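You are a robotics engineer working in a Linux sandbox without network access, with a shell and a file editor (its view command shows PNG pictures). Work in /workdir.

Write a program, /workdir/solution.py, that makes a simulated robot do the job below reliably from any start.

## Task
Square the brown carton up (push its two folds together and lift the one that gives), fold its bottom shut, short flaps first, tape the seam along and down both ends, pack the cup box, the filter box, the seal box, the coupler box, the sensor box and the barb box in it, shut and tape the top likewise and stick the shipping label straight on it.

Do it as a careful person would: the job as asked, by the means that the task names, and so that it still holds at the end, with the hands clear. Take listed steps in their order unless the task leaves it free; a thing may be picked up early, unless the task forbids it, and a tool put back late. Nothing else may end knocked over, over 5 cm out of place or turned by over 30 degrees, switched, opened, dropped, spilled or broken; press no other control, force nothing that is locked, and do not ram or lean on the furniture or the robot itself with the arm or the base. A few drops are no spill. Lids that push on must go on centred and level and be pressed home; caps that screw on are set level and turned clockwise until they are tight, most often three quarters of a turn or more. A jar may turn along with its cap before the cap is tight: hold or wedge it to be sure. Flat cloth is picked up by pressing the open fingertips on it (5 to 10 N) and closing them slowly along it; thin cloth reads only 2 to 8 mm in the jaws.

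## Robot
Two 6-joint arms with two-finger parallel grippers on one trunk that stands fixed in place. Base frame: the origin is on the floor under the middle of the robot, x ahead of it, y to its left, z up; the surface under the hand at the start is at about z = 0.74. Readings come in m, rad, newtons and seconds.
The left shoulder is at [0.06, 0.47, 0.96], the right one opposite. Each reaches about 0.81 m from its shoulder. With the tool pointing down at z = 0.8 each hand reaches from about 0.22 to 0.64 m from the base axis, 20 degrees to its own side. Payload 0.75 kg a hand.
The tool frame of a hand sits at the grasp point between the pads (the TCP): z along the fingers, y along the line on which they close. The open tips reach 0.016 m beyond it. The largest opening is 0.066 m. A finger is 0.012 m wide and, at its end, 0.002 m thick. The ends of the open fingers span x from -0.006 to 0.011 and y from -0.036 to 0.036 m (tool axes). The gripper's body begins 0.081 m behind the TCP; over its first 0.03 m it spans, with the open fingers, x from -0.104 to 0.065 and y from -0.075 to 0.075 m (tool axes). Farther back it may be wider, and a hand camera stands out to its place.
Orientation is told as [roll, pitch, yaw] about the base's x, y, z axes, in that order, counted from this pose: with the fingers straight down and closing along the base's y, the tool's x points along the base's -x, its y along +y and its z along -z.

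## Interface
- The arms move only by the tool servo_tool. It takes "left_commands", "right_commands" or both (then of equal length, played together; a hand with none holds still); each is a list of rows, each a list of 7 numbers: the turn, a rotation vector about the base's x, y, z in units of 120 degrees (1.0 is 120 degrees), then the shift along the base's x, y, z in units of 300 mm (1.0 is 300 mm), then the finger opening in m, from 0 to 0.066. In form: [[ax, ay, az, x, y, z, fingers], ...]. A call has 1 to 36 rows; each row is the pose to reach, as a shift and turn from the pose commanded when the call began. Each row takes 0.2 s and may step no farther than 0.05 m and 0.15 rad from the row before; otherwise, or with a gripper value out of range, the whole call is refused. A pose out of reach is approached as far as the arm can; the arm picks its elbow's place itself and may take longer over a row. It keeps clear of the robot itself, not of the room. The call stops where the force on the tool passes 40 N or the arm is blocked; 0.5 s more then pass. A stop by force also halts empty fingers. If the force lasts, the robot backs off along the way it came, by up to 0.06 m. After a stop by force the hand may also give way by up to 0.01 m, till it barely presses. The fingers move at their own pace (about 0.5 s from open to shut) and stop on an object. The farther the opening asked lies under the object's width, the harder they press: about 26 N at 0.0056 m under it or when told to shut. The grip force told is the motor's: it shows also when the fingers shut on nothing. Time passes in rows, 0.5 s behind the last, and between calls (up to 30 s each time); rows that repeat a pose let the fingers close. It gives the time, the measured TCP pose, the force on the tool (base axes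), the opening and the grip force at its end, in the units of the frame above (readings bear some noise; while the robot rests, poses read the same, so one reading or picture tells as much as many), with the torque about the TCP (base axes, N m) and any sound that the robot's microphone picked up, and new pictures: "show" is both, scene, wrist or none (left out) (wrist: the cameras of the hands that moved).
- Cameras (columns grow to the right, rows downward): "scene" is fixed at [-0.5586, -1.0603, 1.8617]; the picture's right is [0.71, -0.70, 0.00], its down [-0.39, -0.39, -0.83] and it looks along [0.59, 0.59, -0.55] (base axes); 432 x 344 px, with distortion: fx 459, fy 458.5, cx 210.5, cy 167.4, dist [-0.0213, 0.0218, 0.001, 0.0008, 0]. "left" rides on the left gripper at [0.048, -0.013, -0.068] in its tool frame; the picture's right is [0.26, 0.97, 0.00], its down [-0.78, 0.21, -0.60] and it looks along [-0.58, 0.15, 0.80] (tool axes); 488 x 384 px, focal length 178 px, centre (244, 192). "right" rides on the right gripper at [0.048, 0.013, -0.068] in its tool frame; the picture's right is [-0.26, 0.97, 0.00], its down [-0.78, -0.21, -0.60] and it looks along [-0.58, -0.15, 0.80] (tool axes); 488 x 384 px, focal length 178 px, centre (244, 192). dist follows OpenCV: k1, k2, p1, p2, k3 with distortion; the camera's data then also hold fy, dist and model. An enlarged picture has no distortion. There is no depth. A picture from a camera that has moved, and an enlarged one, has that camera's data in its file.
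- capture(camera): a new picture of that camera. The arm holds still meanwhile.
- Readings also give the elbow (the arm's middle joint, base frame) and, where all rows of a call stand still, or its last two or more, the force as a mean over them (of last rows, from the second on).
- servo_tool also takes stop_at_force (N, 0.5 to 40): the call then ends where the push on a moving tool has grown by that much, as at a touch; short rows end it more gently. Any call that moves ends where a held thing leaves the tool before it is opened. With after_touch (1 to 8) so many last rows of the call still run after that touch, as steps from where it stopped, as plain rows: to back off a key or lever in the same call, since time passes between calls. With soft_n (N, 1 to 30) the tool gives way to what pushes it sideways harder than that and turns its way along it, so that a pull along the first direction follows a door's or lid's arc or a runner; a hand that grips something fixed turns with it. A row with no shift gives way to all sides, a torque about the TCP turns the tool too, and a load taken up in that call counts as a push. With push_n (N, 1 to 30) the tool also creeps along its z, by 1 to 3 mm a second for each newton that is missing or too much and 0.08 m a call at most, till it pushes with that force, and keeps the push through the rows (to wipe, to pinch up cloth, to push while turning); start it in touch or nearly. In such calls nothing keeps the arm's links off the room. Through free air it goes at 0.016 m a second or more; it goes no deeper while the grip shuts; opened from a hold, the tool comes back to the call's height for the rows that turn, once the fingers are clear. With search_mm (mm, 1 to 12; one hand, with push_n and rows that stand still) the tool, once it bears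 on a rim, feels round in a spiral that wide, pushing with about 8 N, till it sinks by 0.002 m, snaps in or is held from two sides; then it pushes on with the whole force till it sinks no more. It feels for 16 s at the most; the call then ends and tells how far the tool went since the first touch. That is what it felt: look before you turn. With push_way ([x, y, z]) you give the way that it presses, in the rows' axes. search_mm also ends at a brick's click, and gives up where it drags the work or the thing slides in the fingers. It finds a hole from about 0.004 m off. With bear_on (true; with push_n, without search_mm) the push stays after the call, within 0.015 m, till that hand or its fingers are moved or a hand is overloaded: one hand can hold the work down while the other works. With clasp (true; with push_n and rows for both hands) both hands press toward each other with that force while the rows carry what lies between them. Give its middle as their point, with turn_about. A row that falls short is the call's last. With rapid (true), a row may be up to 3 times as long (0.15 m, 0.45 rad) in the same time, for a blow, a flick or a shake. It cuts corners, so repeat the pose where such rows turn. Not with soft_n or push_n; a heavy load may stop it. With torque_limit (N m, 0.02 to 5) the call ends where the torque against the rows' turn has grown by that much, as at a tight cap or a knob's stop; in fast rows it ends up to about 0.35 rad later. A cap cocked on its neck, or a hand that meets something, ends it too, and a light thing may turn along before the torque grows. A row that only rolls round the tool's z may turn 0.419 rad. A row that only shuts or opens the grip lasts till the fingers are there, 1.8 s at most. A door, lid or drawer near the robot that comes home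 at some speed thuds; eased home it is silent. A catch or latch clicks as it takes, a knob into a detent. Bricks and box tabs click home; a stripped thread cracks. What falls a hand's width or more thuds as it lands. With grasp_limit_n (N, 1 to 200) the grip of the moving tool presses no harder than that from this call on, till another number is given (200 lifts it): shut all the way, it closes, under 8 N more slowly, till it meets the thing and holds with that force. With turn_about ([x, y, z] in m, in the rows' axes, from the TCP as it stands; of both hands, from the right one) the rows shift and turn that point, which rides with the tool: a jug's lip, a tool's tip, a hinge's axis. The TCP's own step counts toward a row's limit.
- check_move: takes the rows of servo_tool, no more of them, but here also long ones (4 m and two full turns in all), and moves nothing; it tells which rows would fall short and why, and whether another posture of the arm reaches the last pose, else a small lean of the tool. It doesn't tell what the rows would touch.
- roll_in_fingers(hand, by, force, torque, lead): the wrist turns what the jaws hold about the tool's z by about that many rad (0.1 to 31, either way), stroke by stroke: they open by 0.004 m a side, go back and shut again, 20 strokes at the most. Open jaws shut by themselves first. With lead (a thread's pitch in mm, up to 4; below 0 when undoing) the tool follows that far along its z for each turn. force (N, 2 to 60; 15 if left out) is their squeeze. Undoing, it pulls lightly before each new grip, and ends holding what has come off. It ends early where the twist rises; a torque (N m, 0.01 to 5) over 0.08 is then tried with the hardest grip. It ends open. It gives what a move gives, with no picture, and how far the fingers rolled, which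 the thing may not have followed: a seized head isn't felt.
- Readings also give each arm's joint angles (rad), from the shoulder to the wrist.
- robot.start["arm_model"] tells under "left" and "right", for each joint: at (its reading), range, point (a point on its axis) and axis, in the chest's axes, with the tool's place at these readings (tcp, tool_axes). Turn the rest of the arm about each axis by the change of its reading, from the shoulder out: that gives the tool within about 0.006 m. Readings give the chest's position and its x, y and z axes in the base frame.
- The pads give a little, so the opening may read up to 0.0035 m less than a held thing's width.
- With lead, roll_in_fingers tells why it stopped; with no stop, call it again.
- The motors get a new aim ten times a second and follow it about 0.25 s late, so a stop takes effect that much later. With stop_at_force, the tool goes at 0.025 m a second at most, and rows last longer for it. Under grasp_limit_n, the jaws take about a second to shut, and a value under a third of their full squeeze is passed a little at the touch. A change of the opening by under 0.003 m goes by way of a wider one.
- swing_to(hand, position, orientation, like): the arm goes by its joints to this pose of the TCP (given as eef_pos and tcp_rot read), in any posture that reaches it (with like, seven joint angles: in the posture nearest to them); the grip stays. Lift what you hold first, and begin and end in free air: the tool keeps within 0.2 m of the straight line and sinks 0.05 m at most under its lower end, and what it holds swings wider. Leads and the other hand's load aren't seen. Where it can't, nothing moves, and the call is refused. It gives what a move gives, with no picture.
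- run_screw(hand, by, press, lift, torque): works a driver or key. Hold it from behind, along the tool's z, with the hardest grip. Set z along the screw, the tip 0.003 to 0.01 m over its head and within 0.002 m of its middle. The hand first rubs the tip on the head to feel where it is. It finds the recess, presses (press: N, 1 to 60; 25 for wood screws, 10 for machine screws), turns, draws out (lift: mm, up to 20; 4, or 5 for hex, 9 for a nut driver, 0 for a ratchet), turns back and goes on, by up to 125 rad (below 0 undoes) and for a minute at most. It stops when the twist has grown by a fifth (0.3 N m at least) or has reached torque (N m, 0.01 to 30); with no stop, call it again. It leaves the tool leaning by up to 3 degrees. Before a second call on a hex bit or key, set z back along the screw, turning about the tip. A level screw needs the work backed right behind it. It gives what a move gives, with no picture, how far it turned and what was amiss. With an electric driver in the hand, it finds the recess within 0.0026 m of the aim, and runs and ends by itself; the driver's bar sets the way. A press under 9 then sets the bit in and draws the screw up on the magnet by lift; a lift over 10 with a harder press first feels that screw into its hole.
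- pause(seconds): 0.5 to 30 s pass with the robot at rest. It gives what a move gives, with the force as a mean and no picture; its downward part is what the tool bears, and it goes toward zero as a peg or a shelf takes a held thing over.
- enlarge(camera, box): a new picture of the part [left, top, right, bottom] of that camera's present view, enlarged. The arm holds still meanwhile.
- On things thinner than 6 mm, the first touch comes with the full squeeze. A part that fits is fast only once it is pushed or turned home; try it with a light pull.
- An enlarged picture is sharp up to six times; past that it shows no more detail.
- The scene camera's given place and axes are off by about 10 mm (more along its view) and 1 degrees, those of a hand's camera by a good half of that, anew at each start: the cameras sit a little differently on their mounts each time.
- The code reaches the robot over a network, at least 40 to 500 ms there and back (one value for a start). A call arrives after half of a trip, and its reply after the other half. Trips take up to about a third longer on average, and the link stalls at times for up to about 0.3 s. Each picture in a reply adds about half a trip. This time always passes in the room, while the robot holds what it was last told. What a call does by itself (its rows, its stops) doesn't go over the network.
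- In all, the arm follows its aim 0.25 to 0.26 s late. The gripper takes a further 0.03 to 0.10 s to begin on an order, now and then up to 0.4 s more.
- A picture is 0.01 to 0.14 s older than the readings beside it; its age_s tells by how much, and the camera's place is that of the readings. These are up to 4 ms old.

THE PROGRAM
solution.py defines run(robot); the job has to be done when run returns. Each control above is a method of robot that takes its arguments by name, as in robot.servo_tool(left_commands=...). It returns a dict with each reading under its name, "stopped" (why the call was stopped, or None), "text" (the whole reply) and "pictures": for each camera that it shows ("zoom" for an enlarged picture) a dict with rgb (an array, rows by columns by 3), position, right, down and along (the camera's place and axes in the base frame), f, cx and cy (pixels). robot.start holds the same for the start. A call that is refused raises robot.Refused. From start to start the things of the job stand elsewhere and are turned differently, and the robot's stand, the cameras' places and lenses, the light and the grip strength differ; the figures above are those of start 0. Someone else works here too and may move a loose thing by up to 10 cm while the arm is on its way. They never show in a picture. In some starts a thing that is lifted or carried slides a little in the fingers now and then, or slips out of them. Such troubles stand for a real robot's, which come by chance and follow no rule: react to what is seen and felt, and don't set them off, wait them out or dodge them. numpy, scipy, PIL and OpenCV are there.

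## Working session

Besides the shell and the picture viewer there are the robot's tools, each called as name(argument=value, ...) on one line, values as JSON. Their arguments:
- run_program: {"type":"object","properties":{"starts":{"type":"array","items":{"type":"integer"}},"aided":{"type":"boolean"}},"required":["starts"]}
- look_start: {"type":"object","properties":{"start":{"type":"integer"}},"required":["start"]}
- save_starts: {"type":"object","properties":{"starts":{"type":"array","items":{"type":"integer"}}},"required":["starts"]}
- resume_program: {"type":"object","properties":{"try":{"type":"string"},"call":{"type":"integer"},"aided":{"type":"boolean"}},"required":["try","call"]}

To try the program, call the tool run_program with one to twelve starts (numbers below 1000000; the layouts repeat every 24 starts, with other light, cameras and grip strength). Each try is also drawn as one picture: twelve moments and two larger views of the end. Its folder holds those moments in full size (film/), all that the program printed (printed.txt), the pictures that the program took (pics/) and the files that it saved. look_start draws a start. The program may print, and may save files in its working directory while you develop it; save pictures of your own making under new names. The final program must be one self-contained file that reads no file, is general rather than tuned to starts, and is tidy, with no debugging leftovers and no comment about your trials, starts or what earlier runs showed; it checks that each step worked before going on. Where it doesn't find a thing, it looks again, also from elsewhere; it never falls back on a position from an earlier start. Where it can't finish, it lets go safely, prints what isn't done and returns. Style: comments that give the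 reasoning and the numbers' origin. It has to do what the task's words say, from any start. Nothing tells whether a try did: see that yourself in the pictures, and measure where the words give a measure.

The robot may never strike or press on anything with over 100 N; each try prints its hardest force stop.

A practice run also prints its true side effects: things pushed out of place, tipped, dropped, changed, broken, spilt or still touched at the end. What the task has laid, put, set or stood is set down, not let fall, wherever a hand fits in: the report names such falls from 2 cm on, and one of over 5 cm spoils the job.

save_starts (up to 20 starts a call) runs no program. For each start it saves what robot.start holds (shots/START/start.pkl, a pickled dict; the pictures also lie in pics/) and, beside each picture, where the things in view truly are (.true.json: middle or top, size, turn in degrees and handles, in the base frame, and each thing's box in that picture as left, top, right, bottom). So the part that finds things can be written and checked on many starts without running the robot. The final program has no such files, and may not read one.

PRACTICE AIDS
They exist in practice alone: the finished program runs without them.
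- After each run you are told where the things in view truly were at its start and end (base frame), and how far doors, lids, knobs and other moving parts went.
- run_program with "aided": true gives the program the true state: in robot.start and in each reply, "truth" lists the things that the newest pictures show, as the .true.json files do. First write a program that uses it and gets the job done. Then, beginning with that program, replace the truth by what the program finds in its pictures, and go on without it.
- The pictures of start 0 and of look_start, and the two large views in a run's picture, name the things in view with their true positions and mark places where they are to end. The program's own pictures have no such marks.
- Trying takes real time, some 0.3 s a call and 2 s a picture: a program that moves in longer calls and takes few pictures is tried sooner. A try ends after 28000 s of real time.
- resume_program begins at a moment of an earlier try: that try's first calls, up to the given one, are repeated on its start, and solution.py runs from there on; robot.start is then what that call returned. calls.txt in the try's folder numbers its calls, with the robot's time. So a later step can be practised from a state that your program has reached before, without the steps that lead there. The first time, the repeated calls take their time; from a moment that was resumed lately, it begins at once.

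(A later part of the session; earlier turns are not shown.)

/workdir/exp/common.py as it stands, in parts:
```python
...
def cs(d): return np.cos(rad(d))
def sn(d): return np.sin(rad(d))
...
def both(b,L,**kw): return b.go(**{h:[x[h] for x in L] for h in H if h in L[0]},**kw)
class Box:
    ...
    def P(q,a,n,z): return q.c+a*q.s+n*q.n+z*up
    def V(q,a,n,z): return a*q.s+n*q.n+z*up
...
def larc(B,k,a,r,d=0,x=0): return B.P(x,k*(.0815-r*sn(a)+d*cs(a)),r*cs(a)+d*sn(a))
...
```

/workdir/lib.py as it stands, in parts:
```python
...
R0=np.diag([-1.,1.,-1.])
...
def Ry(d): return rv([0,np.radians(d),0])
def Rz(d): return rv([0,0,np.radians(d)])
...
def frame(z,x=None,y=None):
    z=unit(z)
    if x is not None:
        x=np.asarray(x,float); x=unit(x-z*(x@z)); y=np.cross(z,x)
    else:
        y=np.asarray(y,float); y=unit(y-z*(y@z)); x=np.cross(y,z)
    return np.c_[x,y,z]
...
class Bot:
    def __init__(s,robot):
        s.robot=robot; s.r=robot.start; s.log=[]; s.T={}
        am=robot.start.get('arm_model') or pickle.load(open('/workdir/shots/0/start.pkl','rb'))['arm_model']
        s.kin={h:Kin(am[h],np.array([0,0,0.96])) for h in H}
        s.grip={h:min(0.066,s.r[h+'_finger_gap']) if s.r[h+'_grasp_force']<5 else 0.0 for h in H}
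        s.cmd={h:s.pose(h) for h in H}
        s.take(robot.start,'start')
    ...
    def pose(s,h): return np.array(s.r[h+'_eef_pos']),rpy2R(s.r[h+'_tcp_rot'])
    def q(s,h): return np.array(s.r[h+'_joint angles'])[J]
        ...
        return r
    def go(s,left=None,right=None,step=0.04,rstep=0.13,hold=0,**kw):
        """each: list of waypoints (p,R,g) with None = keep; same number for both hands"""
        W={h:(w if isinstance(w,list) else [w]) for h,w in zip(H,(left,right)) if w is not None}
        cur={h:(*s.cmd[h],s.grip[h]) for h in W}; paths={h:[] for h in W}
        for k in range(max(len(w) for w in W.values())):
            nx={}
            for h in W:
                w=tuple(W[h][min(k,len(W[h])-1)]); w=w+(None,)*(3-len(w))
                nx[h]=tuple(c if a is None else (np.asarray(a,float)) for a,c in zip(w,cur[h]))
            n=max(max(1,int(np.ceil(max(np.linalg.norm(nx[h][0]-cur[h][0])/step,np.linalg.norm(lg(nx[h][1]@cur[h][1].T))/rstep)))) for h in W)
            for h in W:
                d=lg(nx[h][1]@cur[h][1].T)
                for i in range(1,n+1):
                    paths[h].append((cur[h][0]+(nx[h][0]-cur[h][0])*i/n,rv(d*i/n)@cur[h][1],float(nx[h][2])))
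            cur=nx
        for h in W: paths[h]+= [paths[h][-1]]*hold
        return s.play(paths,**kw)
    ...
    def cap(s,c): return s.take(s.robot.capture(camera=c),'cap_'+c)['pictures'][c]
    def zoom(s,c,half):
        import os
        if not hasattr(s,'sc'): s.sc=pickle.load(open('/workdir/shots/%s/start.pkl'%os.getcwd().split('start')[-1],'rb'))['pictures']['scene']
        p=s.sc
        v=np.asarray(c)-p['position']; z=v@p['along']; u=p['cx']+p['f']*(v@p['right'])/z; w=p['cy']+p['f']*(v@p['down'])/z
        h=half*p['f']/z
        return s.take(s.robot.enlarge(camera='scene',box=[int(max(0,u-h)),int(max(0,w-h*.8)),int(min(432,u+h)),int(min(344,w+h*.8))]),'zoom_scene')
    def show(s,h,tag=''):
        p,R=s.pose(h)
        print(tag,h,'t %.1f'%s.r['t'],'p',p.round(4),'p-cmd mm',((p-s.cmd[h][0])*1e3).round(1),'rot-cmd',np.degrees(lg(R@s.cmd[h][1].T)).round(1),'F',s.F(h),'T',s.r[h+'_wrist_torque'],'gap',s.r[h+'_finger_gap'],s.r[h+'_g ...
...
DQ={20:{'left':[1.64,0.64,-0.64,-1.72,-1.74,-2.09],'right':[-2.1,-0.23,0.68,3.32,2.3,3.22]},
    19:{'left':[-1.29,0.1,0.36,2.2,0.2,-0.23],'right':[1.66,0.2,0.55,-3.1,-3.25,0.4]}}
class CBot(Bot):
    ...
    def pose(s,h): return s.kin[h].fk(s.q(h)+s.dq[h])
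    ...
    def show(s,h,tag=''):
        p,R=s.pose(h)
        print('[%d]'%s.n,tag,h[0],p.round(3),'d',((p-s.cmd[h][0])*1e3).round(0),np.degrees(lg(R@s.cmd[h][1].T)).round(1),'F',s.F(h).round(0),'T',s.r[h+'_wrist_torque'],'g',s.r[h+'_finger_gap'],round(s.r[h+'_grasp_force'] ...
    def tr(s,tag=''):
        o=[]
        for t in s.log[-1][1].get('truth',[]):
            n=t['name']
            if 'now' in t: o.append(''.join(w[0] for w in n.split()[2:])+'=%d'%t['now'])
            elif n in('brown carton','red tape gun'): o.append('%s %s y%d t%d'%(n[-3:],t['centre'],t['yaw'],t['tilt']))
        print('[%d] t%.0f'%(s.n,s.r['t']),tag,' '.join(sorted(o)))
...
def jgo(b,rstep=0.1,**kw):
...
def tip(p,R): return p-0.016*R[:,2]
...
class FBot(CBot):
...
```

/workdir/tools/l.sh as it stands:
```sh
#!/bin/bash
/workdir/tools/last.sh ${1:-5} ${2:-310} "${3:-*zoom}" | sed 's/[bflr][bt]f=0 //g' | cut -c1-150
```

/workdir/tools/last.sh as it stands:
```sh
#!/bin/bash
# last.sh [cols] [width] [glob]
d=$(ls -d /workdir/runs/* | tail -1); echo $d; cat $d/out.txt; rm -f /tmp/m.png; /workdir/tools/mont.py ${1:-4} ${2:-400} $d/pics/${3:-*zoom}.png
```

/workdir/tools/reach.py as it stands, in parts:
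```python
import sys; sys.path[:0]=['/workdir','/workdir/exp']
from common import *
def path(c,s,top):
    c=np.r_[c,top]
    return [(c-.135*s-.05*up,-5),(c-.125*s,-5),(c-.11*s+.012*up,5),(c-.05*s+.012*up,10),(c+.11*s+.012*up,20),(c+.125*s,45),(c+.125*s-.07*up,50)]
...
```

View /tmp/m.png

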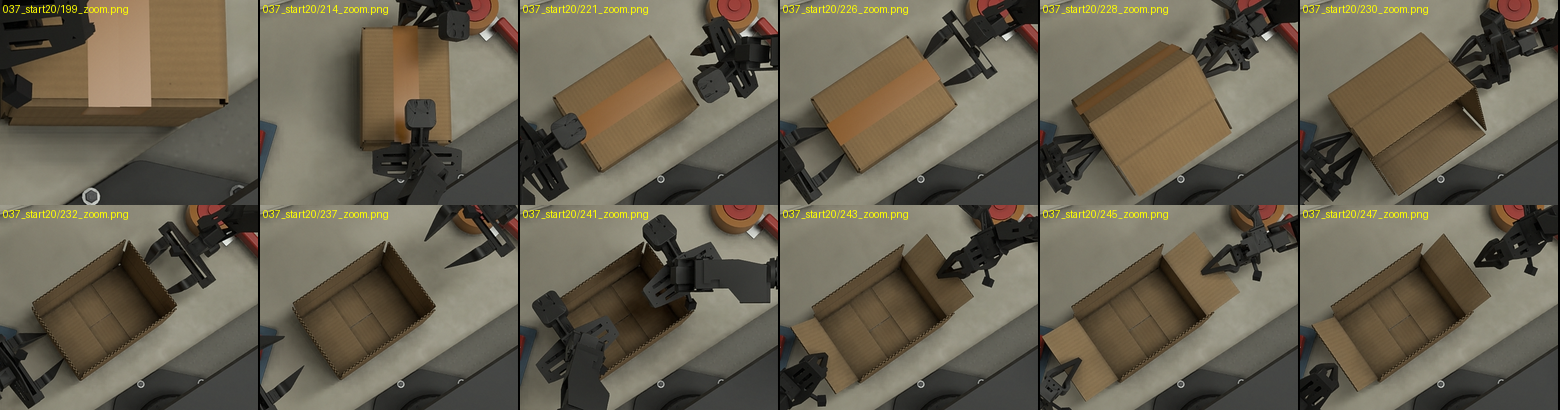

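```bash
cd /workdir
cat > solution.py <<'EOF'
import sys
sys.path[:0]=["/workdir","/workdir/exp"]
from common import *
def run(robot):
    b=FBot(robot,DQ[20],('037_start20',197))
    def rep(z=1):
        for h in H: print('   ',h[0],'d',((b.pose(h)[0]-b.cmd[h][0])*1e3).round(),b.q(h).round(1),end='')
        print()
        if z: b.zoom([.39,.05,.85],.22)
        b.tr()
    t=b.T['inside']; B=Box(t['top'],t['yaw']%180,.836)
    def lp(a,g,out=0):
        o={}
        for h,k in (('left',1),('right',-1)):
            e=B.V(0,-k*sn(a),cs(a)); z=-(cs(45)*e+k*sn(45)*B.s); R=frame(z,x=k*B.s); o[h]=(B.P(k*.035,k*.0815,0)+.064*e-out*z,R,g)
        return o
    b.go(left=(b.cmd['left'][0]+.05*up,),right=(b.cmd['right'][0]+.05*up,))
    jgo(b,**lp(0,.05,.09)); both(b,[lp(0,.05)],step=.02); both(b,[lp(0,0)],hold=3); rep()
    for A in ((-15,-30,-45),(-60,-75,-85)): both(b,[lp(a,0) for a in A],step=.006); rep()
    both(b,[lp(a,0) for a in (-60,-45,-40)]+[lp(-40,.04),lp(-40,.04),lp(-40,.04,.06)],step=.01); rep()
    b.go(left=(b.cmd['left'][0]+.08*up,),right=(b.cmd['right'][0]+.08*up,))
    jgo(b,right=([.35,-.3,1.0],R0))
    t=b.T['inside']; B=Box(t['top'],t['yaw']%180,.836)
    names=sorted([n for n in b.T if n.endswith(' box')],key=lambda n:-np.hypot(b.T[n]['centre'][0]-.06,b.T[n]['centre'][1]-.47))
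    for n,(a,m) in zip(names,[(a,m) for a in (-.052,.01,.072) for m in (.029,-.029)]):
        t=b.T[n]; x=Rz(t['yaw'])[:,0]; x=x*np.sign(x@[-1,1,0]); R=frame(-up,x=x); p=np.array(t['centre']); p[2]=.783
        jgo(b,left=(np.r_[p[:2],.96],R,.06)); b.go(left=(p,),step=.03); b.go(left=(None,None,.034),hold=3); b.show('left'); b.go(left=(np.r_[p[:2],.97],))
        R=B.R(-a*170,-m*250,B.s); p=B.P(a,m,-.836+.787)
        jgo(b,left=(p-.185*R[:,2],R)); b.go(left=(p,),step=.02); b.show('left'); b.go(left=(None,None,.048),hold=2); b.go(left=(p-.185*R[:,2],))
    jgo(b,left=([.35,.3,1.0],R0)); rep()
EOF
```

```text
(no output)
```

resume_program(try="037_start20", call=197, aided=true)

```text
start 20: the program crashed; ended at 386 s after 6 calls; force stops 0; side effects: carton back top is still touched; carton front top is still touched; picture: runs/038_start20/film.png
truly, at the start (base frame, m): brown carton middle [0.409, 0.059, 0.742], turned -74.0 degrees; cup box middle [0.599, 0.407, 0.765], turned 135.0 degrees; brown carton inside top [0.369, 0.047, 0.823], turned -74.0 degrees; filter box middle [0.535, 0.478, 0.765], turned 128.0 degrees; seal box middle [0.539, 0.354, 0.765], turned 130.0 degrees; coupler box middle [0.475, 0.425, 0.765], turned 137.0 degrees; sensor box middle [0.479, 0.3, 0.765], turned 136.0 degrees; barb box middle [0.416, 0.372, 0.765], turned 129.0 degrees; shipping label middle [0.409, -0.455, 0.815], turned -89.0 degrees; brown carton front bottom flap middle [0.324, 0.034, 0.742], turned to 0.0 degrees (shut 90.0, open 0.0); brown carton left bottom flap middle [0.319, 0.064, 0.748], turned to 0.0 degrees (shut 90.0, open 0.0); brown carton back bottom flap middle [0.369, -0.119, 0.751], turned to 0.0 degrees (shut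 90.0, open 0.0); brown carton left wall middle [0.401, 0.088, 0.748], turned to 2.0 degrees (shut 90.0, open 0.0); brown carton back wall middle [0.454, -0.094, 0.751], turned to 178.0 degrees (shut 90.0, open 0.0); parts board middle [0.513, 0.395, 0.744], turned 132.0 degrees; brown carton left top flap middle [0.482, 0.112, 0.748], turned to 0.0 degrees (shut 90.0, open 0.0)
truly, at the end (base frame, m): brown carton middle [0.485, 0.079, 0.79], turned -87.0 degrees; cup box middle [0.599, 0.407, 0.765], turned 135.0 degrees; brown carton inside top [0.403, 0.075, 0.748], turned -87.0 degrees; filter box middle [0.535, 0.478, 0.765], turned 128.0 degrees; seal box middle [0.539, 0.354, 0.765], turned 130.0 degrees; coupler box middle [0.475, 0.425, 0.765], turned 137.0 degrees; shipping label middle [0.409, -0.455, 0.815], turned -89.0 degrees; brown carton back top flap middle [0.322, 0.071, 0.879], turned to 0.3 degrees (shut 90.0, open 0.0); brown carton front top flap middle [0.484, 0.079, 0.879], turned to 1.2 degrees (shut 90.0, open 0.0); brown carton back wall middle [0.321, 0.071, 0.79], turned to 89.9 degrees (shut 90.0, open 0.0); brown carton left top flap middle [0.396, 0.209, 0.868], turned to -33.3 degrees (shut 90.0, open 0.0); brown carton right top flap middle [0.41, -0.059, 0.868], turned to -32.9 degrees (shut 90.0, open 0.0); brown carton left wall middle [0.397, 0.186, 0.79], turned to 90.1 degrees (shut 90.0, open 0.0); brown carton right wall middle [0.409, -0.037, 0.79], turned to 90.1 degrees (shut 90.0, open 0.0); brown carton back bottom flap middle [0.362, 0.073, 0.742], turned to 89.9 degrees (shut 90.0, open 0.0); brown carton front bottom flap middle [0.444, 0.077, 0.742], turned to 90.0 degrees (shut 90.0, open 0.0)
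truly, parts that move: brown carton front bottom flap turns from 90 (shut) to 0 (open) degrees: 0 at the start, 0 to 90.2 on the way, 90 at the end; brown carton left bottom flap turns from 90 (shut) to 0 (open) degrees: 0 at the start, 0 to 89.9 on the way, 89.7 at the end; brown carton back bottom flap turns from 90 (shut) to 0 (open) degrees: 0 at the start, 0 to 90.2 on the way, 89.9 at the end; brown carton left wall turns from 90 (shut) to 0 (open) degrees: 2 at the start, 2 to 90.1 on the way, 90.1 at the end; brown carton back wall turns from 90 (shut) to 0 (open) degrees: 178 at the start, 89.9 to 178 on the way, 89.9 at the end; brown carton left top flap turns from 90 (shut) to 0 (open) degrees: 0 at the start, -69 to 0 on the way, -33.3 at the end; brown carton right bottom flap turns from 90 (shut) to 0 (open) degrees: 89.9 at the start, 89.7 to 89.9 on the way, 89.7 at the end; brown carton back top flap turns from 90 (shut) to 0 (open) degrees: 1.3 at the start, 0.3 to 1.3 on the way, 0.3 at the end
Traceback (most recent call last):
  File "solution.py", line 19, in run
    for A in ((-15,-30,-45),(-60,-75,-85)): both(b,[lp(a,0) for a in A],step=.006); rep()
                                            ~~~~^^^^^^^^^^^^^^^^^^^^^^^^^^^^^^^^^^
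  File "/workdir/exp/common.py", line 27, in both
    def both(b,L,**kw): return b.go(**{h:[x[h] for x in L] for h in H if h in L[0]},**kw)
                               ~~~~^^^^^^^^^^^^^^^^^^^^^^^^^^^^^^^^^^^^^^^^^^^^^^^^^^^^^^
  File "/workdir/lib.py", line 99, in go
    return s.play(paths,**kw)
           ~~~~~~^^^^^^^^^^^^
  File "/workdir/lib.py", line 246, in play
    r=s.robot.servo_tool(**a,**kw)
Refused: row 6 steps farther than a row can; nothing moved
```

```bash
cd /workdir; tools/l.sh 6 260 '*' | grep -v jgo
```

```text
/workdir/runs/038_start20
    l d [ 2. -0.  2.] [ 0.4  0.5  1.5  1.   0.9 -1.6]    r d [-0.  3.  1.] [ 1.   0.5  1.6  0.9  0.6 -1.4]
[202] t386  bw=89 ftf=1 ltf=-33 lw=90 rtf=-32 rw=90 ton [0.485, 0.079, 0.79] y-87 t90
IK short right 0.1784 [ 1.24  0.4   1.95  3.05  0.13 -3.05]
```

View /tmp/m.png

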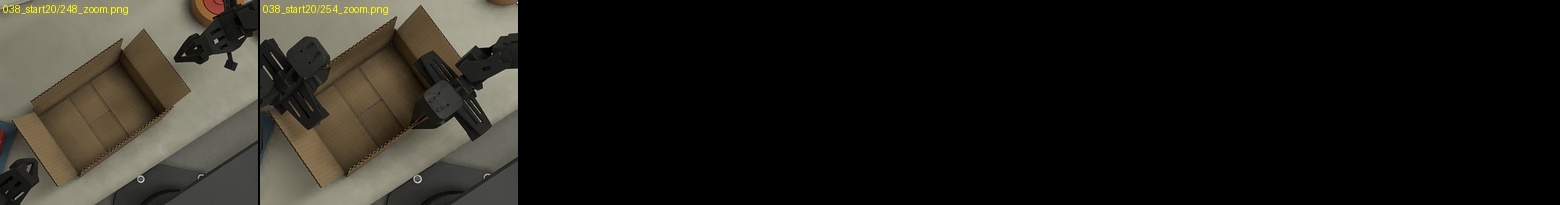

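```bash
cd /workdir; python3 - <<'EOF'
s=open('solution.py').read()
a=s.index("    def lp("); z=s.index("    b.go(left=(b.cmd['left'][0]+.08*up")
s=s[:a]+'''    def lp(a,d=0,z=0):
        o={}
        for h,k in (('left',1),('right',-1)):
            R=B.R(k*35,0,k*B.s); o[h]=(tip(larc(B,k,a,.058,-.005-d,k*.005)+z*up,R),R,.002)
        return o
    f=lambda a:{h:4*B.V(0,k*cs(a),sn(a)) for h,k in (('left',1),('right',-1))}
    b.go(left=(b.cmd['left'][0]+.05*up,),right=(b.cmd['right'][0]+.05*up,))
    jgo(b,**lp(0,.02,.06)); both(b,[lp(0,.02),lp(0,.008)],step=.02)
    for A in ((0,-15),(-30,-45),(-60,-75,-85)): both(b,[lp(a) for a in A],step=.006,F=f(A[-1])); rep()
    both(b,[lp(a,.01) for a in (-60,-45,-20)],step=.01,F={h:Z3 for h in H}); rep()
'''+s[z:]
open('solution.py','w').write(s)
EOF
```

```text
(no output)
```

resume_program(try="037_start20", call=197, aided=true)

```text
start 20: the program crashed; ended at 393 s after 12 calls; force stops 0; side effects: none; picture: runs/039_start20/film.png
truly, at the start (base frame, m): brown carton middle [0.409, 0.059, 0.742], turned -74.0 degrees; cup box middle [0.599, 0.407, 0.765], turned 135.0 degrees; brown carton inside top [0.369, 0.047, 0.823], turned -74.0 degrees; filter box middle [0.535, 0.478, 0.765], turned 128.0 degrees; seal box middle [0.539, 0.354, 0.765], turned 130.0 degrees; coupler box middle [0.475, 0.425, 0.765], turned 137.0 degrees; sensor box middle [0.479, 0.3, 0.765], turned 136.0 degrees; barb box middle [0.416, 0.372, 0.765], turned 129.0 degrees; shipping label middle [0.409, -0.455, 0.815], turned -89.0 degrees; brown carton front bottom flap middle [0.324, 0.034, 0.742], turned to 0.0 degrees (shut 90.0, open 0.0); brown carton left bottom flap middle [0.319, 0.064, 0.748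], turned to 0.0 degrees (shut 90.0, open 0.0); brown carton back bottom flap middle [0.369, -0.119, 0.751], turned to 0.0 degrees (shut 90.0, open 0.0); brown carton left wall middle [0.401, 0.088, 0.748], turned to 2.0 degrees (shut 90.0, open 0.0); brown carton back wall middle [0.454, -0.094, 0.751], turned to 178.0 degrees (shut 90.0, open 0.0); parts board middle [0.513, 0.395, 0.744], turned 132.0 degrees; brown carton left top flap middle [0.482, 0.112, 0.748], turned to 0.0 degrees (shut 90.0, open 0.0)
truly, at the end (base frame, m): brown carton middle [0.481, 0.075, 0.79], turned -88.0 degrees; cup box middle [0.599, 0.407, 0.765], turned 135.0 degrees; brown carton inside top [0.4, 0.072, 0.748], turned -88.0 degrees; filter box middle [0.535, 0.478, 0.765], turned 128.0 degrees; seal box middle [0.539, 0.354, 0.765], turned 130.0 degrees; coupler box middle [0.475, 0.425, 0.765], turned 137.0 degrees; sensor box middle [0.48, 0.3, 0.765], turned 136.0 degrees; barb box middle [0.417, 0.371, 0.765], turned 129.0 degrees; shipping label middle [0.409, -0.455, 0.815], turned -89.0 degrees; brown carton back top flap middle [0.291, 0.069, 0.869], turned to -40.8 degrees (shut 90.0, open 0.0); brown carton front top flap middle [0.509, 0.076, 0.868], turned to -43.7 degrees (shut 90.0, open 0.0); brown carton back wall middle [0.318, 0.07, 0.79], turned to 90.0 degrees (shut 90.0, open 0.0); brown carton left top flap middle [0.395, 0.207, 0.868], turned to -33.3 degrees (shut 90.0, open 0.0); brown carton right top flap middle [0.404, -0.061, 0.868], turned to -32.8 degrees (shut 90.0, open 0.0); brown carton back bottom flap middle [0.358, 0.071, 0.742], turned to 90.0 degrees (shut 90.0, open 0.0); brown carton left wall middle [0.395, 0.184, 0.79], turned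 to 90.0 degrees (shut 90.0, open 0.0)
truly, parts that move: brown carton front bottom flap turns from 90 (shut) to 0 (open) degrees: 0 at the start, 0 to 90 on the way, 90 at the end; brown carton left bottom flap turns from 90 (shut) to 0 (open) degrees: 0 at the start, 0 to 89.7 on the way, 89.7 at the end; brown carton back bottom flap turns from 90 (shut) to 0 (open) degrees: 0 at the start, 0 to 90 on the way, 90 at the end; brown carton left wall turns from 90 (shut) to 0 (open) degrees: 2 at the start, 2 to 90.1 on the way, 90 at the end; brown carton back wall turns from 90 (shut) to 0 (open) degrees: 178 at the start, 89.9 to 178 on the way, 90 at the end; brown carton left top flap turns from 90 (shut) to 0 (open) degrees: 0 at the start, -33.3 to 0 on the way, -33.3 at the end; brown carton right top flap turns from 90 (shut) to 0 (open) degrees: -32.9 at the start, -32.9 to -32.8 on the way, -32.8 at the end; brown carton right wall turns from 90 (shut) to 0 (open) degrees: 90.1 at the start, 90.1 to 90.1 on the way, 90.1 at the end
Traceback (most recent call last):
  File "solution.py", line 22, in run
    b.go(left=(b.cmd['left'][0]+.08*up,),right=(b.cmd['right'][0]+.08*up,))
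    ~~~~^^^^^^^^^^^^^^^^^^^^^^^^^^^^^^^^^^^^^^^^^^^^^^^^^^^^^^^^^^^^^^^^^^^
  File "/workdir/lib.py", line 99, in go
    return s.play(paths,**kw)
           ~~~~~~^^^^^^^^^^^^
  File "/workdir/lib.py", line 246, in play
    r=s.robot.servo_tool(**a,**kw)
Refused: row 1 steps farther than a row can; nothing moved
```

```bash
cd /workdir; tools/l.sh 6 260 '*' | grep -v jgo
```

```text
/workdir/runs/039_start20
    l d [-6. -5.  0.] [ 0.5  0.6  1.3  0.7  1.  -1.2]    r d [-1.  1. -2.] [ 1.   0.6  1.4  0.5  0.7 -1. ]
[202] t386  bbf=89 btf=-18 bw=89 ftf=-16 ltf=-33 lw=90 rtf=-32 ton [0.482, 0.073, 0.79] y-90 t90
    l d [-9. -7.  2.] [ 0.5  0.7  1.2  0.6  1.  -1.2]    r d [10.  0.  5.] [ 1.1  0.5  1.5  0.5  0.6 -1. ]
[204] t388  bbf=90 btf=-31 bw=90 fbf=90 ftf=-39 ltf=-33 rtf=-32 ton [0.482, 0.072, 0.79] y-89 t90
    l d [-9. -8. -1.] [ 0.5  0.8  1.1  0.7  1.  -1.3]    r d [5. 1. 4.] [ 1.1  0.6  1.6  0.6  0.5 -1. ]
[206] t390  bbf=90 btf=-82 bw=90 fbf=90 ftf=-88 ltf=-33 lw=90 ton [0.482, 0.072, 0.79] y-89 t90
    l d [ 0. -2. -1.] [ 0.5  0.6  1.3  0.7  1.  -1.2]    r d [ 1.  0. -0.] [ 1.   0.6  1.4  0.5  0.7 -1. ]
[208] t393  bbf=90 btf=-40 bw=90 ftf=-43 ltf=-33 lw=90 rtf=-32 ton [0.481, 0.075, 0.79] y-88 t90
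```

View /tmp/m.png

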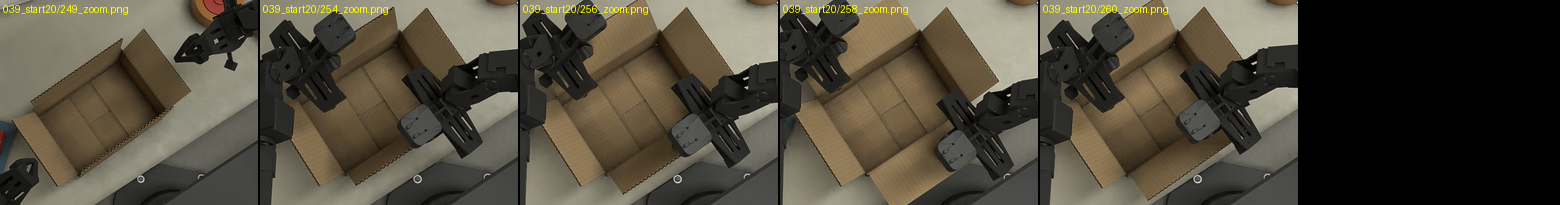

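```bash
cd /workdir; sed -i 's/step=0.04,rstep=0.13/step=0.03,rstep=0.12/' lib.py; python3 - <<'EOF'
s=open('solution.py').read()
a=s.index("    def lp("); z=s.index("    b.go(left=(b.cmd['left'][0]+.08*up")
s=s[:a]+s[z:]
s=s.replace("('037_start20',197)","('039_start20',208)")
open('solution.py','w').write(s)
EOF
```

```text
(no output)
```

resume_program(try="039_start20", call=208, aided=true)

```text
start 20: the program ran to its end; ended at 527 s after 52 calls; force stops 0; side effects: none; picture: runs/040_start20/film.png
truly, at the start (base frame, m): brown carton middle [0.409, 0.059, 0.742], turned -74.0 degrees; cup box middle [0.599, 0.407, 0.765], turned 135.0 degrees; brown carton inside top [0.369, 0.047, 0.823], turned -74.0 degrees; filter box middle [0.535, 0.478, 0.765], turned 128.0 degrees; seal box middle [0.539, 0.354, 0.765], turned 130.0 degrees; coupler box middle [0.475, 0.425, 0.765], turned 137.0 degrees; sensor box middle [0.479, 0.3, 0.765], turned 136.0 degrees; barb box middle [0.416, 0.372, 0.765], turned 129.0 degrees; shipping label middle [0.409, -0.455, 0.815], turned -89.0 degrees; brown carton front bottom flap middle [0.324, 0.034, 0.742], turned to 0.0 degrees (shut 90.0, open 0.0); brown carton left bottom flap middle [0.319, 0.064, 0.748], turned to 0.0 degrees (shut 90.0, open 0.0); brown carton back bottom flap middle [0.369, -0.119, 0.751], turned to 0.0 degrees (shut 90.0, open 0.0); brown carton left wall middle [0.401, 0.088, 0.748], turned to 2.0 degrees (shut 90.0, open 0.0); brown carton back wall middle [0.454, -0.094, 0.751], turned to 178.0 degrees (shut 90.0, open 0.0); parts board middle [0.513, 0.395, 0.744], turned 132.0 degrees; brown carton left top flap middle [0.482, 0.112, 0.748], turned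 to 0.0 degrees (shut 90.0, open 0.0)
truly, at the end (base frame, m): brown carton middle [0.481, 0.075, 0.79], turned -88.0 degrees; cup box middle [0.433, 0.009, 0.765], turned 89.0 degrees; brown carton inside top [0.4, 0.072, 0.748], turned -88.0 degrees; filter box middle [0.431, 0.077, 0.763], turned 94.0 degrees; seal box middle [0.369, 0.009, 0.765], turned 92.0 degrees; coupler box middle [0.428, 0.146, 0.765], turned 93.0 degrees; sensor box middle [0.366, 0.079, 0.763], turned 93.0 degrees; barb box middle [0.365, 0.146, 0.765], turned 91.0 degrees; shipping label middle [0.409, -0.455, 0.815], turned -89.0 degrees; brown carton left top flap middle [0.395, 0.207, 0.868], turned to -33.3 degrees (shut 90.0, open 0.0); brown carton left wall middle [0.395, 0.184, 0.79], turned to 90.0 degrees (shut 90.0, open 0.0); red tape gun middle [0.444, -0.304, 0.769], turned 12.0 degrees; brown carton back top flap middle [0.291, 0.069, 0.869], turned to -40.7 degrees (shut 90.0, open 0.0); brown carton right top flap middle [0.404, -0.061, 0.868], turned to -32.8 degrees (shut 90.0, open 0.0); label feeder middle [0.435, -0.455, 0.777], turned -89.0 degrees; brown carton left bottom flap middle [0.397, 0.144, 0.745], turned to 89.7 degrees (shut 90.0, open 0.0)
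truly, parts that move: brown carton front bottom flap turns from 90 (shut) to 0 (open) degrees: 0 at the start, 0 to 90 on the way, 90 at the end; brown carton left bottom flap turns from 90 (shut) to 0 (open) degrees: 0 at the start, 0 to 89.7 on the way, 89.7 at the end; brown carton back bottom flap turns from 90 (shut) to 0 (open) degrees: 0 at the start, 0 to 90 on the way, 90 at the end; brown carton left wall turns from 90 (shut) to 0 (open) degrees: 2 at the start, 2 to 90.1 on the way, 90 at the end; brown carton back wall turns from 90 (shut) to 0 (open) degrees: 178 at the start, 89.9 to 178 on the way, 90 at the end; brown carton left top flap turns from 90 (shut) to 0 (open) degrees: 0 at the start, -33.3 to 0 on the way, -33.3 at the end; brown carton right top flap turns from 90 (shut) to 0 (open) degrees: -32.9 at the start, -32.9 to -32.8 on the way, -32.8 at the end; brown carton right wall turns from 90 (shut) to 0 (open) degrees: 90.1 at the start, 90 to 90.1 on the way, 90 at the end
```

```bash
cd /workdir; tools/l.sh 2 400 '*' | grep -v jgo
```

```text
/workdir/runs/040_start20
[213]  l 598 408 783 | d -1 1 0 | F -4 0 2 | g 39.1
[216]  l 429 20 788 | d -2 -1 1 | F -3 4 0 | g 39.1
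[221]  l 540 356 782 | d 1 2 -1 | F 0 -1 5 | g 38.9
[224]  l 371 19 789 | d -2 0 2 | F 1 0 1 | g 38.9
[229]  l 535 481 785 | d 0 3 2 | F 3 1 6 | g 39.3
[232]  l 428 84 787 | d 0 1 0 | F 0 0 1 | g 39.3
[237]  l 480 302 784 | d 0 2 1 | F 1 -1 5 | g 38.9
[240]  l 370 79 787 | d 0 -2 0 | F 0 -1 1 | g 38.9
[245]  l 474 426 780 | d -1 1 -3 | F 1 -1 2 | g 39.0
[248]  l 426 146 788 | d 0 1 1 | F 0 -1 3 | g 39.0
[253]  l 417 370 782 | d 0 -1 -1 | F 1 0 6 | g 39.7
[256]  l 369 144 790 | d 1 1 3 | F -1 -1 7 | g 39.7
    l d [ 0. -1. -0.] [ 0.5 -0.1  1.9  0.   1.4  0.6]    r d [-1. -3.  2.] [ 0.6 -0.1  1.8 -0.1  1.3  0.5]
[260] t526  btf=-40 gun [0.444, -0.304, 0.769] y12 t0 lbf=89 ltf=-33 lw=90 rtf=-32 ton [0.481, 0.075, 0.79] y-88 t90
```

View /tmp/m.png

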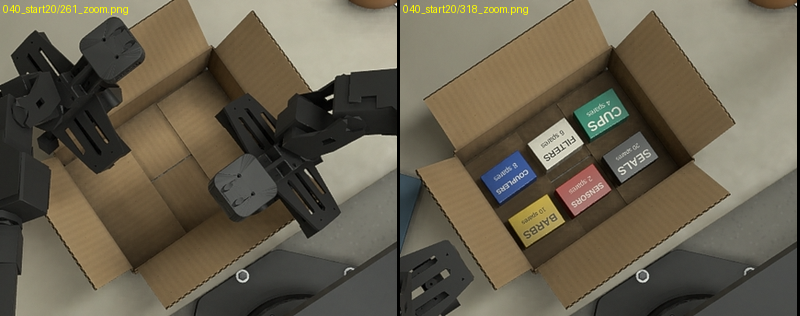

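```bash
cd /workdir
cat > solution.py <<'EOF'
import sys
sys.path[:0]=["/workdir","/workdir/exp"]
from common import *
def run(robot):
    b=FBot(robot,DQ[20],('037_start20',160))
    B=Box([.389,-.016],147,.9185); M=np.c_[B.s,B.n,up]
    def rep(z=1):
        b.show('right')
        if z: b.zoom(b.pose('right')[0],.12); b.cap('right')
        print({k:v for k,v in b.T['shipping label'].items() if k not in('box','name')})
    t=b.T['shipping label']; L=Rz(t['yaw']+90); c=np.array(t['centre']); print(t,b.T['label feeder'])
    tilt=14; yaw=60
    Rl=frame([cs(tilt)*cs(yaw),cs(tilt)*sn(yaw),-sn(tilt)],y=-up); pl=np.array([-.045,-.022,0])
    print(Rl)
    def at(c,L,g,out=0): R=L@Rl; return tip(c+L@(pl-out*np.array([cs(yaw),sn(yaw),0])),R),R,g
    jgo(b,right=at(c+.12*up,L,.024,.04)); b.go(right=at(c,L,.024,.04)); rep()
    b.go(right=at(c,L,.024),step=.008); rep()
    b.go(right=at(c,L,0),hold=3); rep()
    b.go(right=at(c+.02*up,L,0),step=.004); rep()
    b.go(right=at(c+.06*up,L,0),step=.004); rep()
    b.go(right=at(c+.2*up,L,0),step=.01); rep()
EOF
```

```text
(no output)
```

resume_program(try="037_start20", call=160, aided=true)

```text
start 20: the program ran to its end; ended at 339 s after 21 calls; force stops 0; side effects: ship label is still touched; picture: runs/041_start20/film.png
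truly, at the start (base frame, m): brown carton middle [0.409, 0.059, 0.742], turned -74.0 degrees; cup box middle [0.599, 0.407, 0.765], turned 135.0 degrees; brown carton inside top [0.369, 0.047, 0.823], turned -74.0 degrees; filter box middle [0.535, 0.478, 0.765], turned 128.0 degrees; seal box middle [0.539, 0.354, 0.765], turned 130.0 degrees; coupler box middle [0.475, 0.425, 0.765], turned 137.0 degrees; sensor box middle [0.479, 0.3, 0.765], turned 136.0 degrees; barb box middle [0.416, 0.372, 0.765], turned 129.0 degrees; shipping label middle [0.409, -0.455, 0.815], turned -89.0 degrees; brown carton front bottom flap middle [0.324, 0.034, 0.742], turned to 0.0 degrees (shut 90.0, open 0.0); brown carton left bottom flap middle [0.319, 0.064, 0.748], turned to 0.0 degrees (shut 90.0, open 0.0); brown carton back bottom flap middle [0.369, -0.119, 0.751], turned to 0.0 degrees (shut 90.0, open 0.0); brown carton left wall middle [0.401, 0.088, 0.748], turned to 2.0 degrees (shut 90.0, open 0.0); brown carton back wall middle [0.454, -0.094, 0.751], turned to 178.0 degrees (shut 90.0, open 0.0); parts board middle [0.513, 0.395, 0.744], turned 132.0 degrees; brown carton left top flap middle [0.482, 0.112, 0.748], turned to 0.0 degrees (shut 90.0, open 0.0)
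truly, at the end (base frame, m): brown carton middle [0.345, -0.084, 0.869], turned -33.0 degrees; cup box middle [0.599, 0.407, 0.765], turned 135.0 degrees; brown carton inside top [0.39, -0.015, 0.911], turned -33.0 degrees; filter box middle [0.535, 0.478, 0.765], turned 128.0 degrees; seal box middle [0.539, 0.354, 0.765], turned 130.0 degrees; coupler box middle [0.475, 0.425, 0.765], turned 137.0 degrees; sensor box middle [0.479, 0.3, 0.765], turned 136.0 degrees; barb box middle [0.416, 0.372, 0.765], turned 129.0 degrees; shipping label middle [0.412, -0.45, 0.99], turned -82.0 degrees; brown carton back bottom flap middle [0.413, 0.019, 0.917], turned to 90.2 degrees (shut 90.0, open 0.0); brown carton back wall middle [0.435, 0.053, 0.869], turned to 90.0 degrees (shut 90.0, open 0.0); brown carton left bottom flap middle [0.331, 0.024, 0.913], turned to 89.9 degrees (shut 90.0, open 0.0); brown carton right bottom flap middle [0.45, -0.054, 0.913], turned to 89.9 degrees (shut 90.0, open 0.0); brown carton front bottom flap middle [0.368, -0.05, 0.917], turned to 90.2 degrees (shut 90.0, open 0.0); brown carton left wall middle [0.297, 0.046, 0.869], turned to 90.0 degrees (shut 90.0, open 0.0); brown carton right wall middle [0.484, -0.076, 0.869], turned to 90.0 degrees (shut 90.0, open 0.0)
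truly, parts that move: brown carton front bottom flap turns from 90 (shut) to 0 (open) degrees: 0 at the start, 0 to 90.2 on the way, 90.2 at the end; brown carton left bottom flap turns from 90 (shut) to 0 (open) degrees: 0 at the start, 0 to 89.9 on the way, 89.9 at the end; brown carton back bottom flap turns from 90 (shut) to 0 (open) degrees: 0 at the start, 0 to 90.2 on the way, 90.2 at the end; brown carton left wall turns from 90 (shut) to 0 (open) degrees: 2 at the start, 2 to 90 on the way, 90 at the end; brown carton back wall turns from 90 (shut) to 0 (open) degrees: 178 at the start, 90 to 178 on the way, 90 at the end; brown carton left top flap turns from 90 (shut) to 0 (open) degrees: 0 at the start, 0 to 0 on the way, 0 at the end; brown carton right bottom flap turns from 90 (shut) to 0 (open) degrees: 89.9 at the start, 89.9 to 89.9 on the way, 89.9 at the end; brown carton back top flap turns from 90 (shut) to 0 (open) degrees: 1.3 at the start, 1.3 to 1.3 on the way, 1.3 at the end
```

```bash
cd /workdir; tools/l.sh 5 320 '*'
```

```text
/workdir/runs/041_start20
{'name': 'shipping label', 'centre': [0.409, -0.455, 0.815], 'size': [0.076, 0.114, 0.0], 'yaw': -89.0, 'tilt': 0, 'foot_top_z': [0.814, 0.816]} {'nam
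[[ 0.8660254  -0.12096095  0.48514786]
 [-0.5        -0.20951051  0.84030075]
 [ 0.         -0.97029573 -0.2419219 ]]
jgo right [-0.89  0.23  2.33  1.12  1.57  2.1 ]
[164]  r 336 -526 819 | d -1 0 0 | F 0 1 3 | g 23.9
{'centre': [0.409, -0.455, 0.815], 'size': [0.076, 0.114, 0.0], 'yaw': -89.0, 'tilt': 0, 'foot_top_z': [0.814, 0.816]}
[167]  r 356 -491 819 | d -1 0 0 | F 0 -1 -4 | g 23.9
{'centre': [0.409, -0.455, 0.815], 'size': [0.076, 0.114, 0.0], 'yaw': -89.0, 'tilt': 0, 'foot_top_z': [0.814, 0.816]}
[170]  r 356 -491 818 | d -1 0 -1 | F -1 -1 -8 | g 5.3
{'centre': [0.41, -0.454, 0.817], 'size': [0.076, 0.114, 0.0], 'yaw': -90.0, 'tilt': 1, 'foot_top_z': [0.816, 0.819]}
[173]  r 355 -488 830 | d -1 4 -9 | F 6 1 -19 | g 5.2
{'centre': [0.411, -0.451, 0.825], 'size': [0.076, 0.114, 0.0], 'yaw': -91.0, 'tilt': 6, 'foot_top_z': [0.818, 0.832]}
[176]  r 353 -487 865 | d -4 4 -14 | F 5 -1 -24 | g 5.3
{'centre': [0.407, -0.453, 0.848], 'size': [0.076, 0.114, 0.0], 'yaw': -90.0, 'tilt': 22, 'foot_top_z': [0.823, 0.872]}
[179]  r 357 -490 1018 | d 0 2 -1 | F 0 0 -3 | g 0.0
{'centre': [0.412, -0.45, 0.99], 'size': [0.076, 0.114, 0.0], 'yaw': -82.0, 'tilt': 31, 'foot_top_z': [0.961, 1.02]}
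```

View /tmp/m.png

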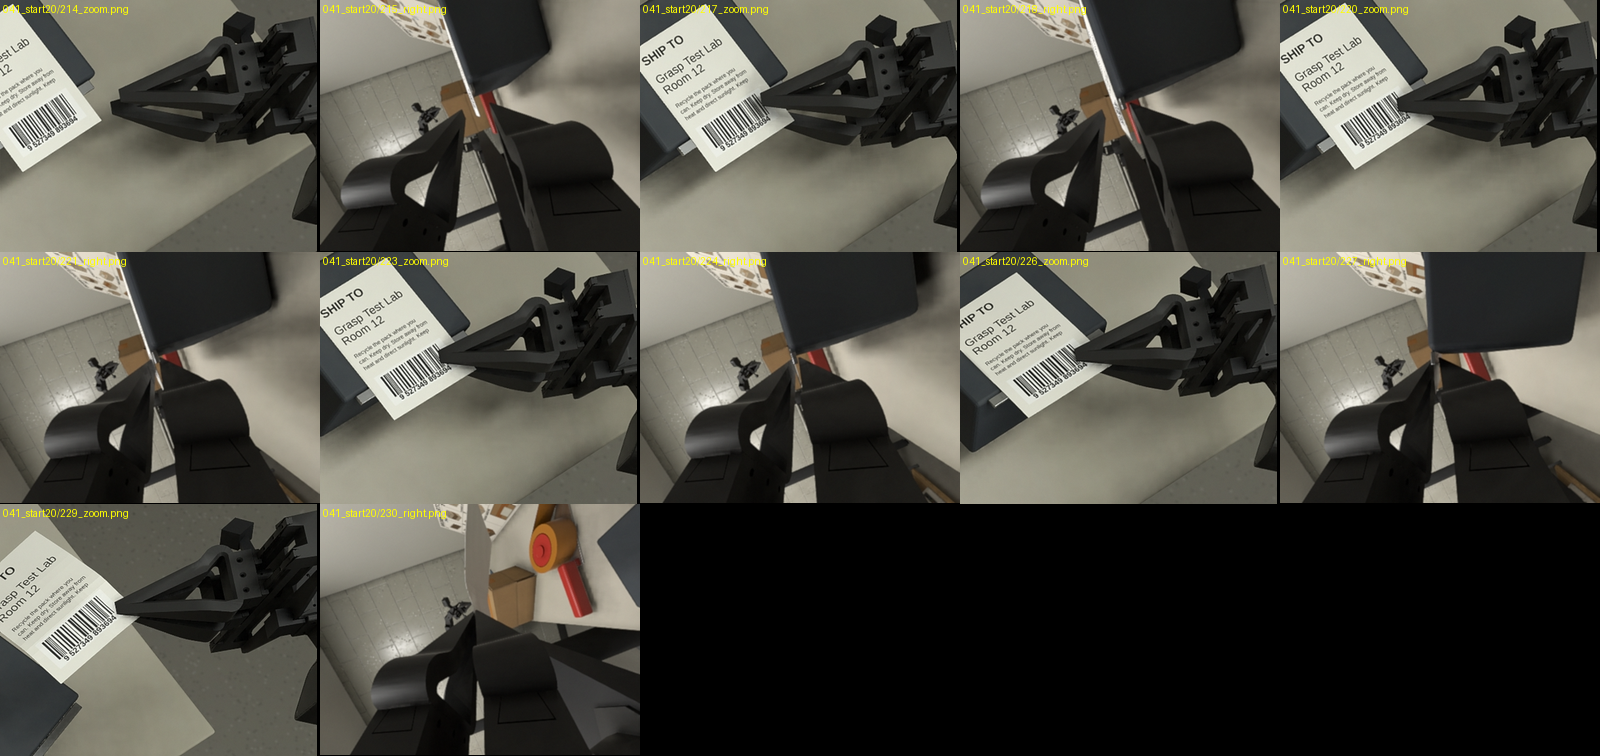

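```bash
cd /workdir; cat > solution.py <<'EOF'
import sys
sys.path[:0]=["/workdir","/workdir/exp"]
from common import *
def run(robot):
    b=FBot(robot,DQ[20],('037_start20',160))
    B=Box([.390,-.015],147,.9185); M=np.c_[B.s,B.n,up]
    def rep(z=1):
        b.show('right')
        if z: b.zoom(np.array(b.T['shipping label']['centre']),.12)
        print('    ',[v for k,v in b.T['shipping label'].items() if k not in('box','name','size')],b.T['label feeder']['centre'])
    t=b.T['shipping label']; L=Rz(t['yaw']+90); c=np.array(t['centre'])
    yaw=55; d=np.array([cs(yaw),sn(yaw),0]); Rl=frame(d,y=up); pl=np.array([-.043,-.022,0]); hinge=np.array([-.030,0,0])
    def at(c,L,g,out=0,phi=22): T=Ry(phi); R=L@T@Rl; return tip(c+L@(hinge+T@(pl-hinge)-out*d),R),R,g
    jgo(b,right=at(c+.12*up,L,.03,.04)); b.go(right=at(c,L,.03,.04))
    b.go(right=at(c-.004*up,L,.03),step=.008); rep()
    b.go(right=at(c,L,0),hold=3); rep(); b.cap('right')
    for z,x in ((.01,.001),(.02,.003),(.035,.008),(.05,.016),(.07,.025),(.1,.025)):
        b.go(right=at(c+z*up+x*L[:,0],L,0),step=.004); rep(z in(.02,.05))
    b.go(right=at(c+.2*up,L,0,phi=0),step=.01); rep(0)
    L=Rz(147-180); c=B.P(0,-.04,0)
    b.go(right=at(c+.07*up,L,0,phi=0),step=.015); rep(); b.cap('right')
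    b.go(right=at(c+.07*up,L,0,phi=-15),step=.015); rep(0)
    R=B.R(40,45,-up); jgo(b,left=(B.P(.03,.07,.06),R,0.066)); b.cap('left')
    for z in (.04,.025,.015,.008):
        b.go(right=at(c+z*up,L,0,phi=0),step=.005); rep(z<.01); b.cap('left')
EOF
```

```text
(no output)
```

resume_program(try="037_start20", call=160, aided=true)

```text
start 20: the program ran to its end; ended at 356 s after 32 calls; force stops 0; side effects: ship label is still touched; picture: runs/042_start20/film.png
truly, at the start (base frame, m): brown carton middle [0.409, 0.059, 0.742], turned -74.0 degrees; cup box middle [0.599, 0.407, 0.765], turned 135.0 degrees; brown carton inside top [0.369, 0.047, 0.823], turned -74.0 degrees; filter box middle [0.535, 0.478, 0.765], turned 128.0 degrees; seal box middle [0.539, 0.354, 0.765], turned 130.0 degrees; coupler box middle [0.475, 0.425, 0.765], turned 137.0 degrees; sensor box middle [0.479, 0.3, 0.765], turned 136.0 degrees; barb box middle [0.416, 0.372, 0.765], turned 129.0 degrees; shipping label middle [0.409, -0.455, 0.815], turned -89.0 degrees; brown carton front bottom flap middle [0.324, 0.034, 0.742], turned to 0.0 degrees (shut 90.0, open 0.0); brown carton left bottom flap middle [0.319, 0.064, 0.748], turned to 0.0 degrees (shut 90.0, open 0.0); brown carton back bottom flap middle [0.369, -0.119, 0.751], turned to 0.0 degrees (shut 90.0, open 0.0); brown carton left wall middle [0.401, 0.088, 0.748], turned to 2.0 degrees (shut 90.0, open 0.0); brown carton back wall middle [0.454, -0.094, 0.751], turned to 178.0 degrees (shut 90.0, open 0.0); parts board middle [0.513, 0.395, 0.744], turned 132.0 degrees; brown carton left top flap middle [0.482, 0.112, 0.748], turned to 0.0 degrees (shut 90.0, open 0.0)
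truly, at the end (base frame, m): brown carton middle [0.345, -0.084, 0.869], turned -33.0 degrees; cup box middle [0.599, 0.407, 0.765], turned 135.0 degrees; brown carton inside top [0.39, -0.015, 0.911], turned -33.0 degrees; filter box middle [0.535, 0.478, 0.765], turned 128.0 degrees; seal box middle [0.539, 0.354, 0.765], turned 130.0 degrees; coupler box middle [0.475, 0.425, 0.765], turned 137.0 degrees; sensor box middle [0.479, 0.3, 0.765], turned 136.0 degrees; barb box middle [0.416, 0.372, 0.765], turned 129.0 degrees; shipping label middle [0.082, -0.017, 0.916], turned -57.0 degrees; brown carton back bottom flap middle [0.413, 0.019, 0.917], turned to 90.2 degrees (shut 90.0, open 0.0); brown carton left bottom flap middle [0.331, 0.024, 0.913], turned to 89.9 degrees (shut 90.0, open 0.0); brown carton back wall middle [0.435, 0.053, 0.869], turned to 90.0 degrees (shut 90.0, open 0.0); brown carton front bottom flap middle [0.368, -0.05, 0.917], turned to 90.2 degrees (shut 90.0, open 0.0); brown carton right bottom flap middle [0.45, -0.054, 0.913], turned to 89.9 degrees (shut 90.0, open 0.0); brown carton left wall middle [0.297, 0.046, 0.869], turned to 90.0 degrees (shut 90.0, open 0.0); brown carton back top flap middle [0.434, 0.053, 0.78], turned to 1.3 degrees (shut 90.0, open 0.0)
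truly, parts that move: brown carton front bottom flap turns from 90 (shut) to 0 (open) degrees: 0 at the start, 0 to 90.2 on the way, 90.2 at the end; brown carton left bottom flap turns from 90 (shut) to 0 (open) degrees: 0 at the start, 0 to 89.9 on the way, 89.9 at the end; brown carton back bottom flap turns from 90 (shut) to 0 (open) degrees: 0 at the start, 0 to 90.2 on the way, 90.2 at the end; brown carton left wall turns from 90 (shut) to 0 (open) degrees: 2 at the start, 2 to 90 on the way, 90 at the end; brown carton back wall turns from 90 (shut) to 0 (open) degrees: 178 at the start, 90 to 178 on the way, 90 at the end; brown carton left top flap turns from 90 (shut) to 0 (open) degrees: 0 at the start, 0 to 0 on the way, -0 at the end; brown carton right bottom flap turns from 90 (shut) to 0 (open) degrees: 89.9 at the start, 89.9 to 89.9 on the way, 89.9 at the end; brown carton back top flap turns from 90 (shut) to 0 (open) degrees: 1.3 at the start, 1.3 to 1.3 on the way, 1.3 at the end
```

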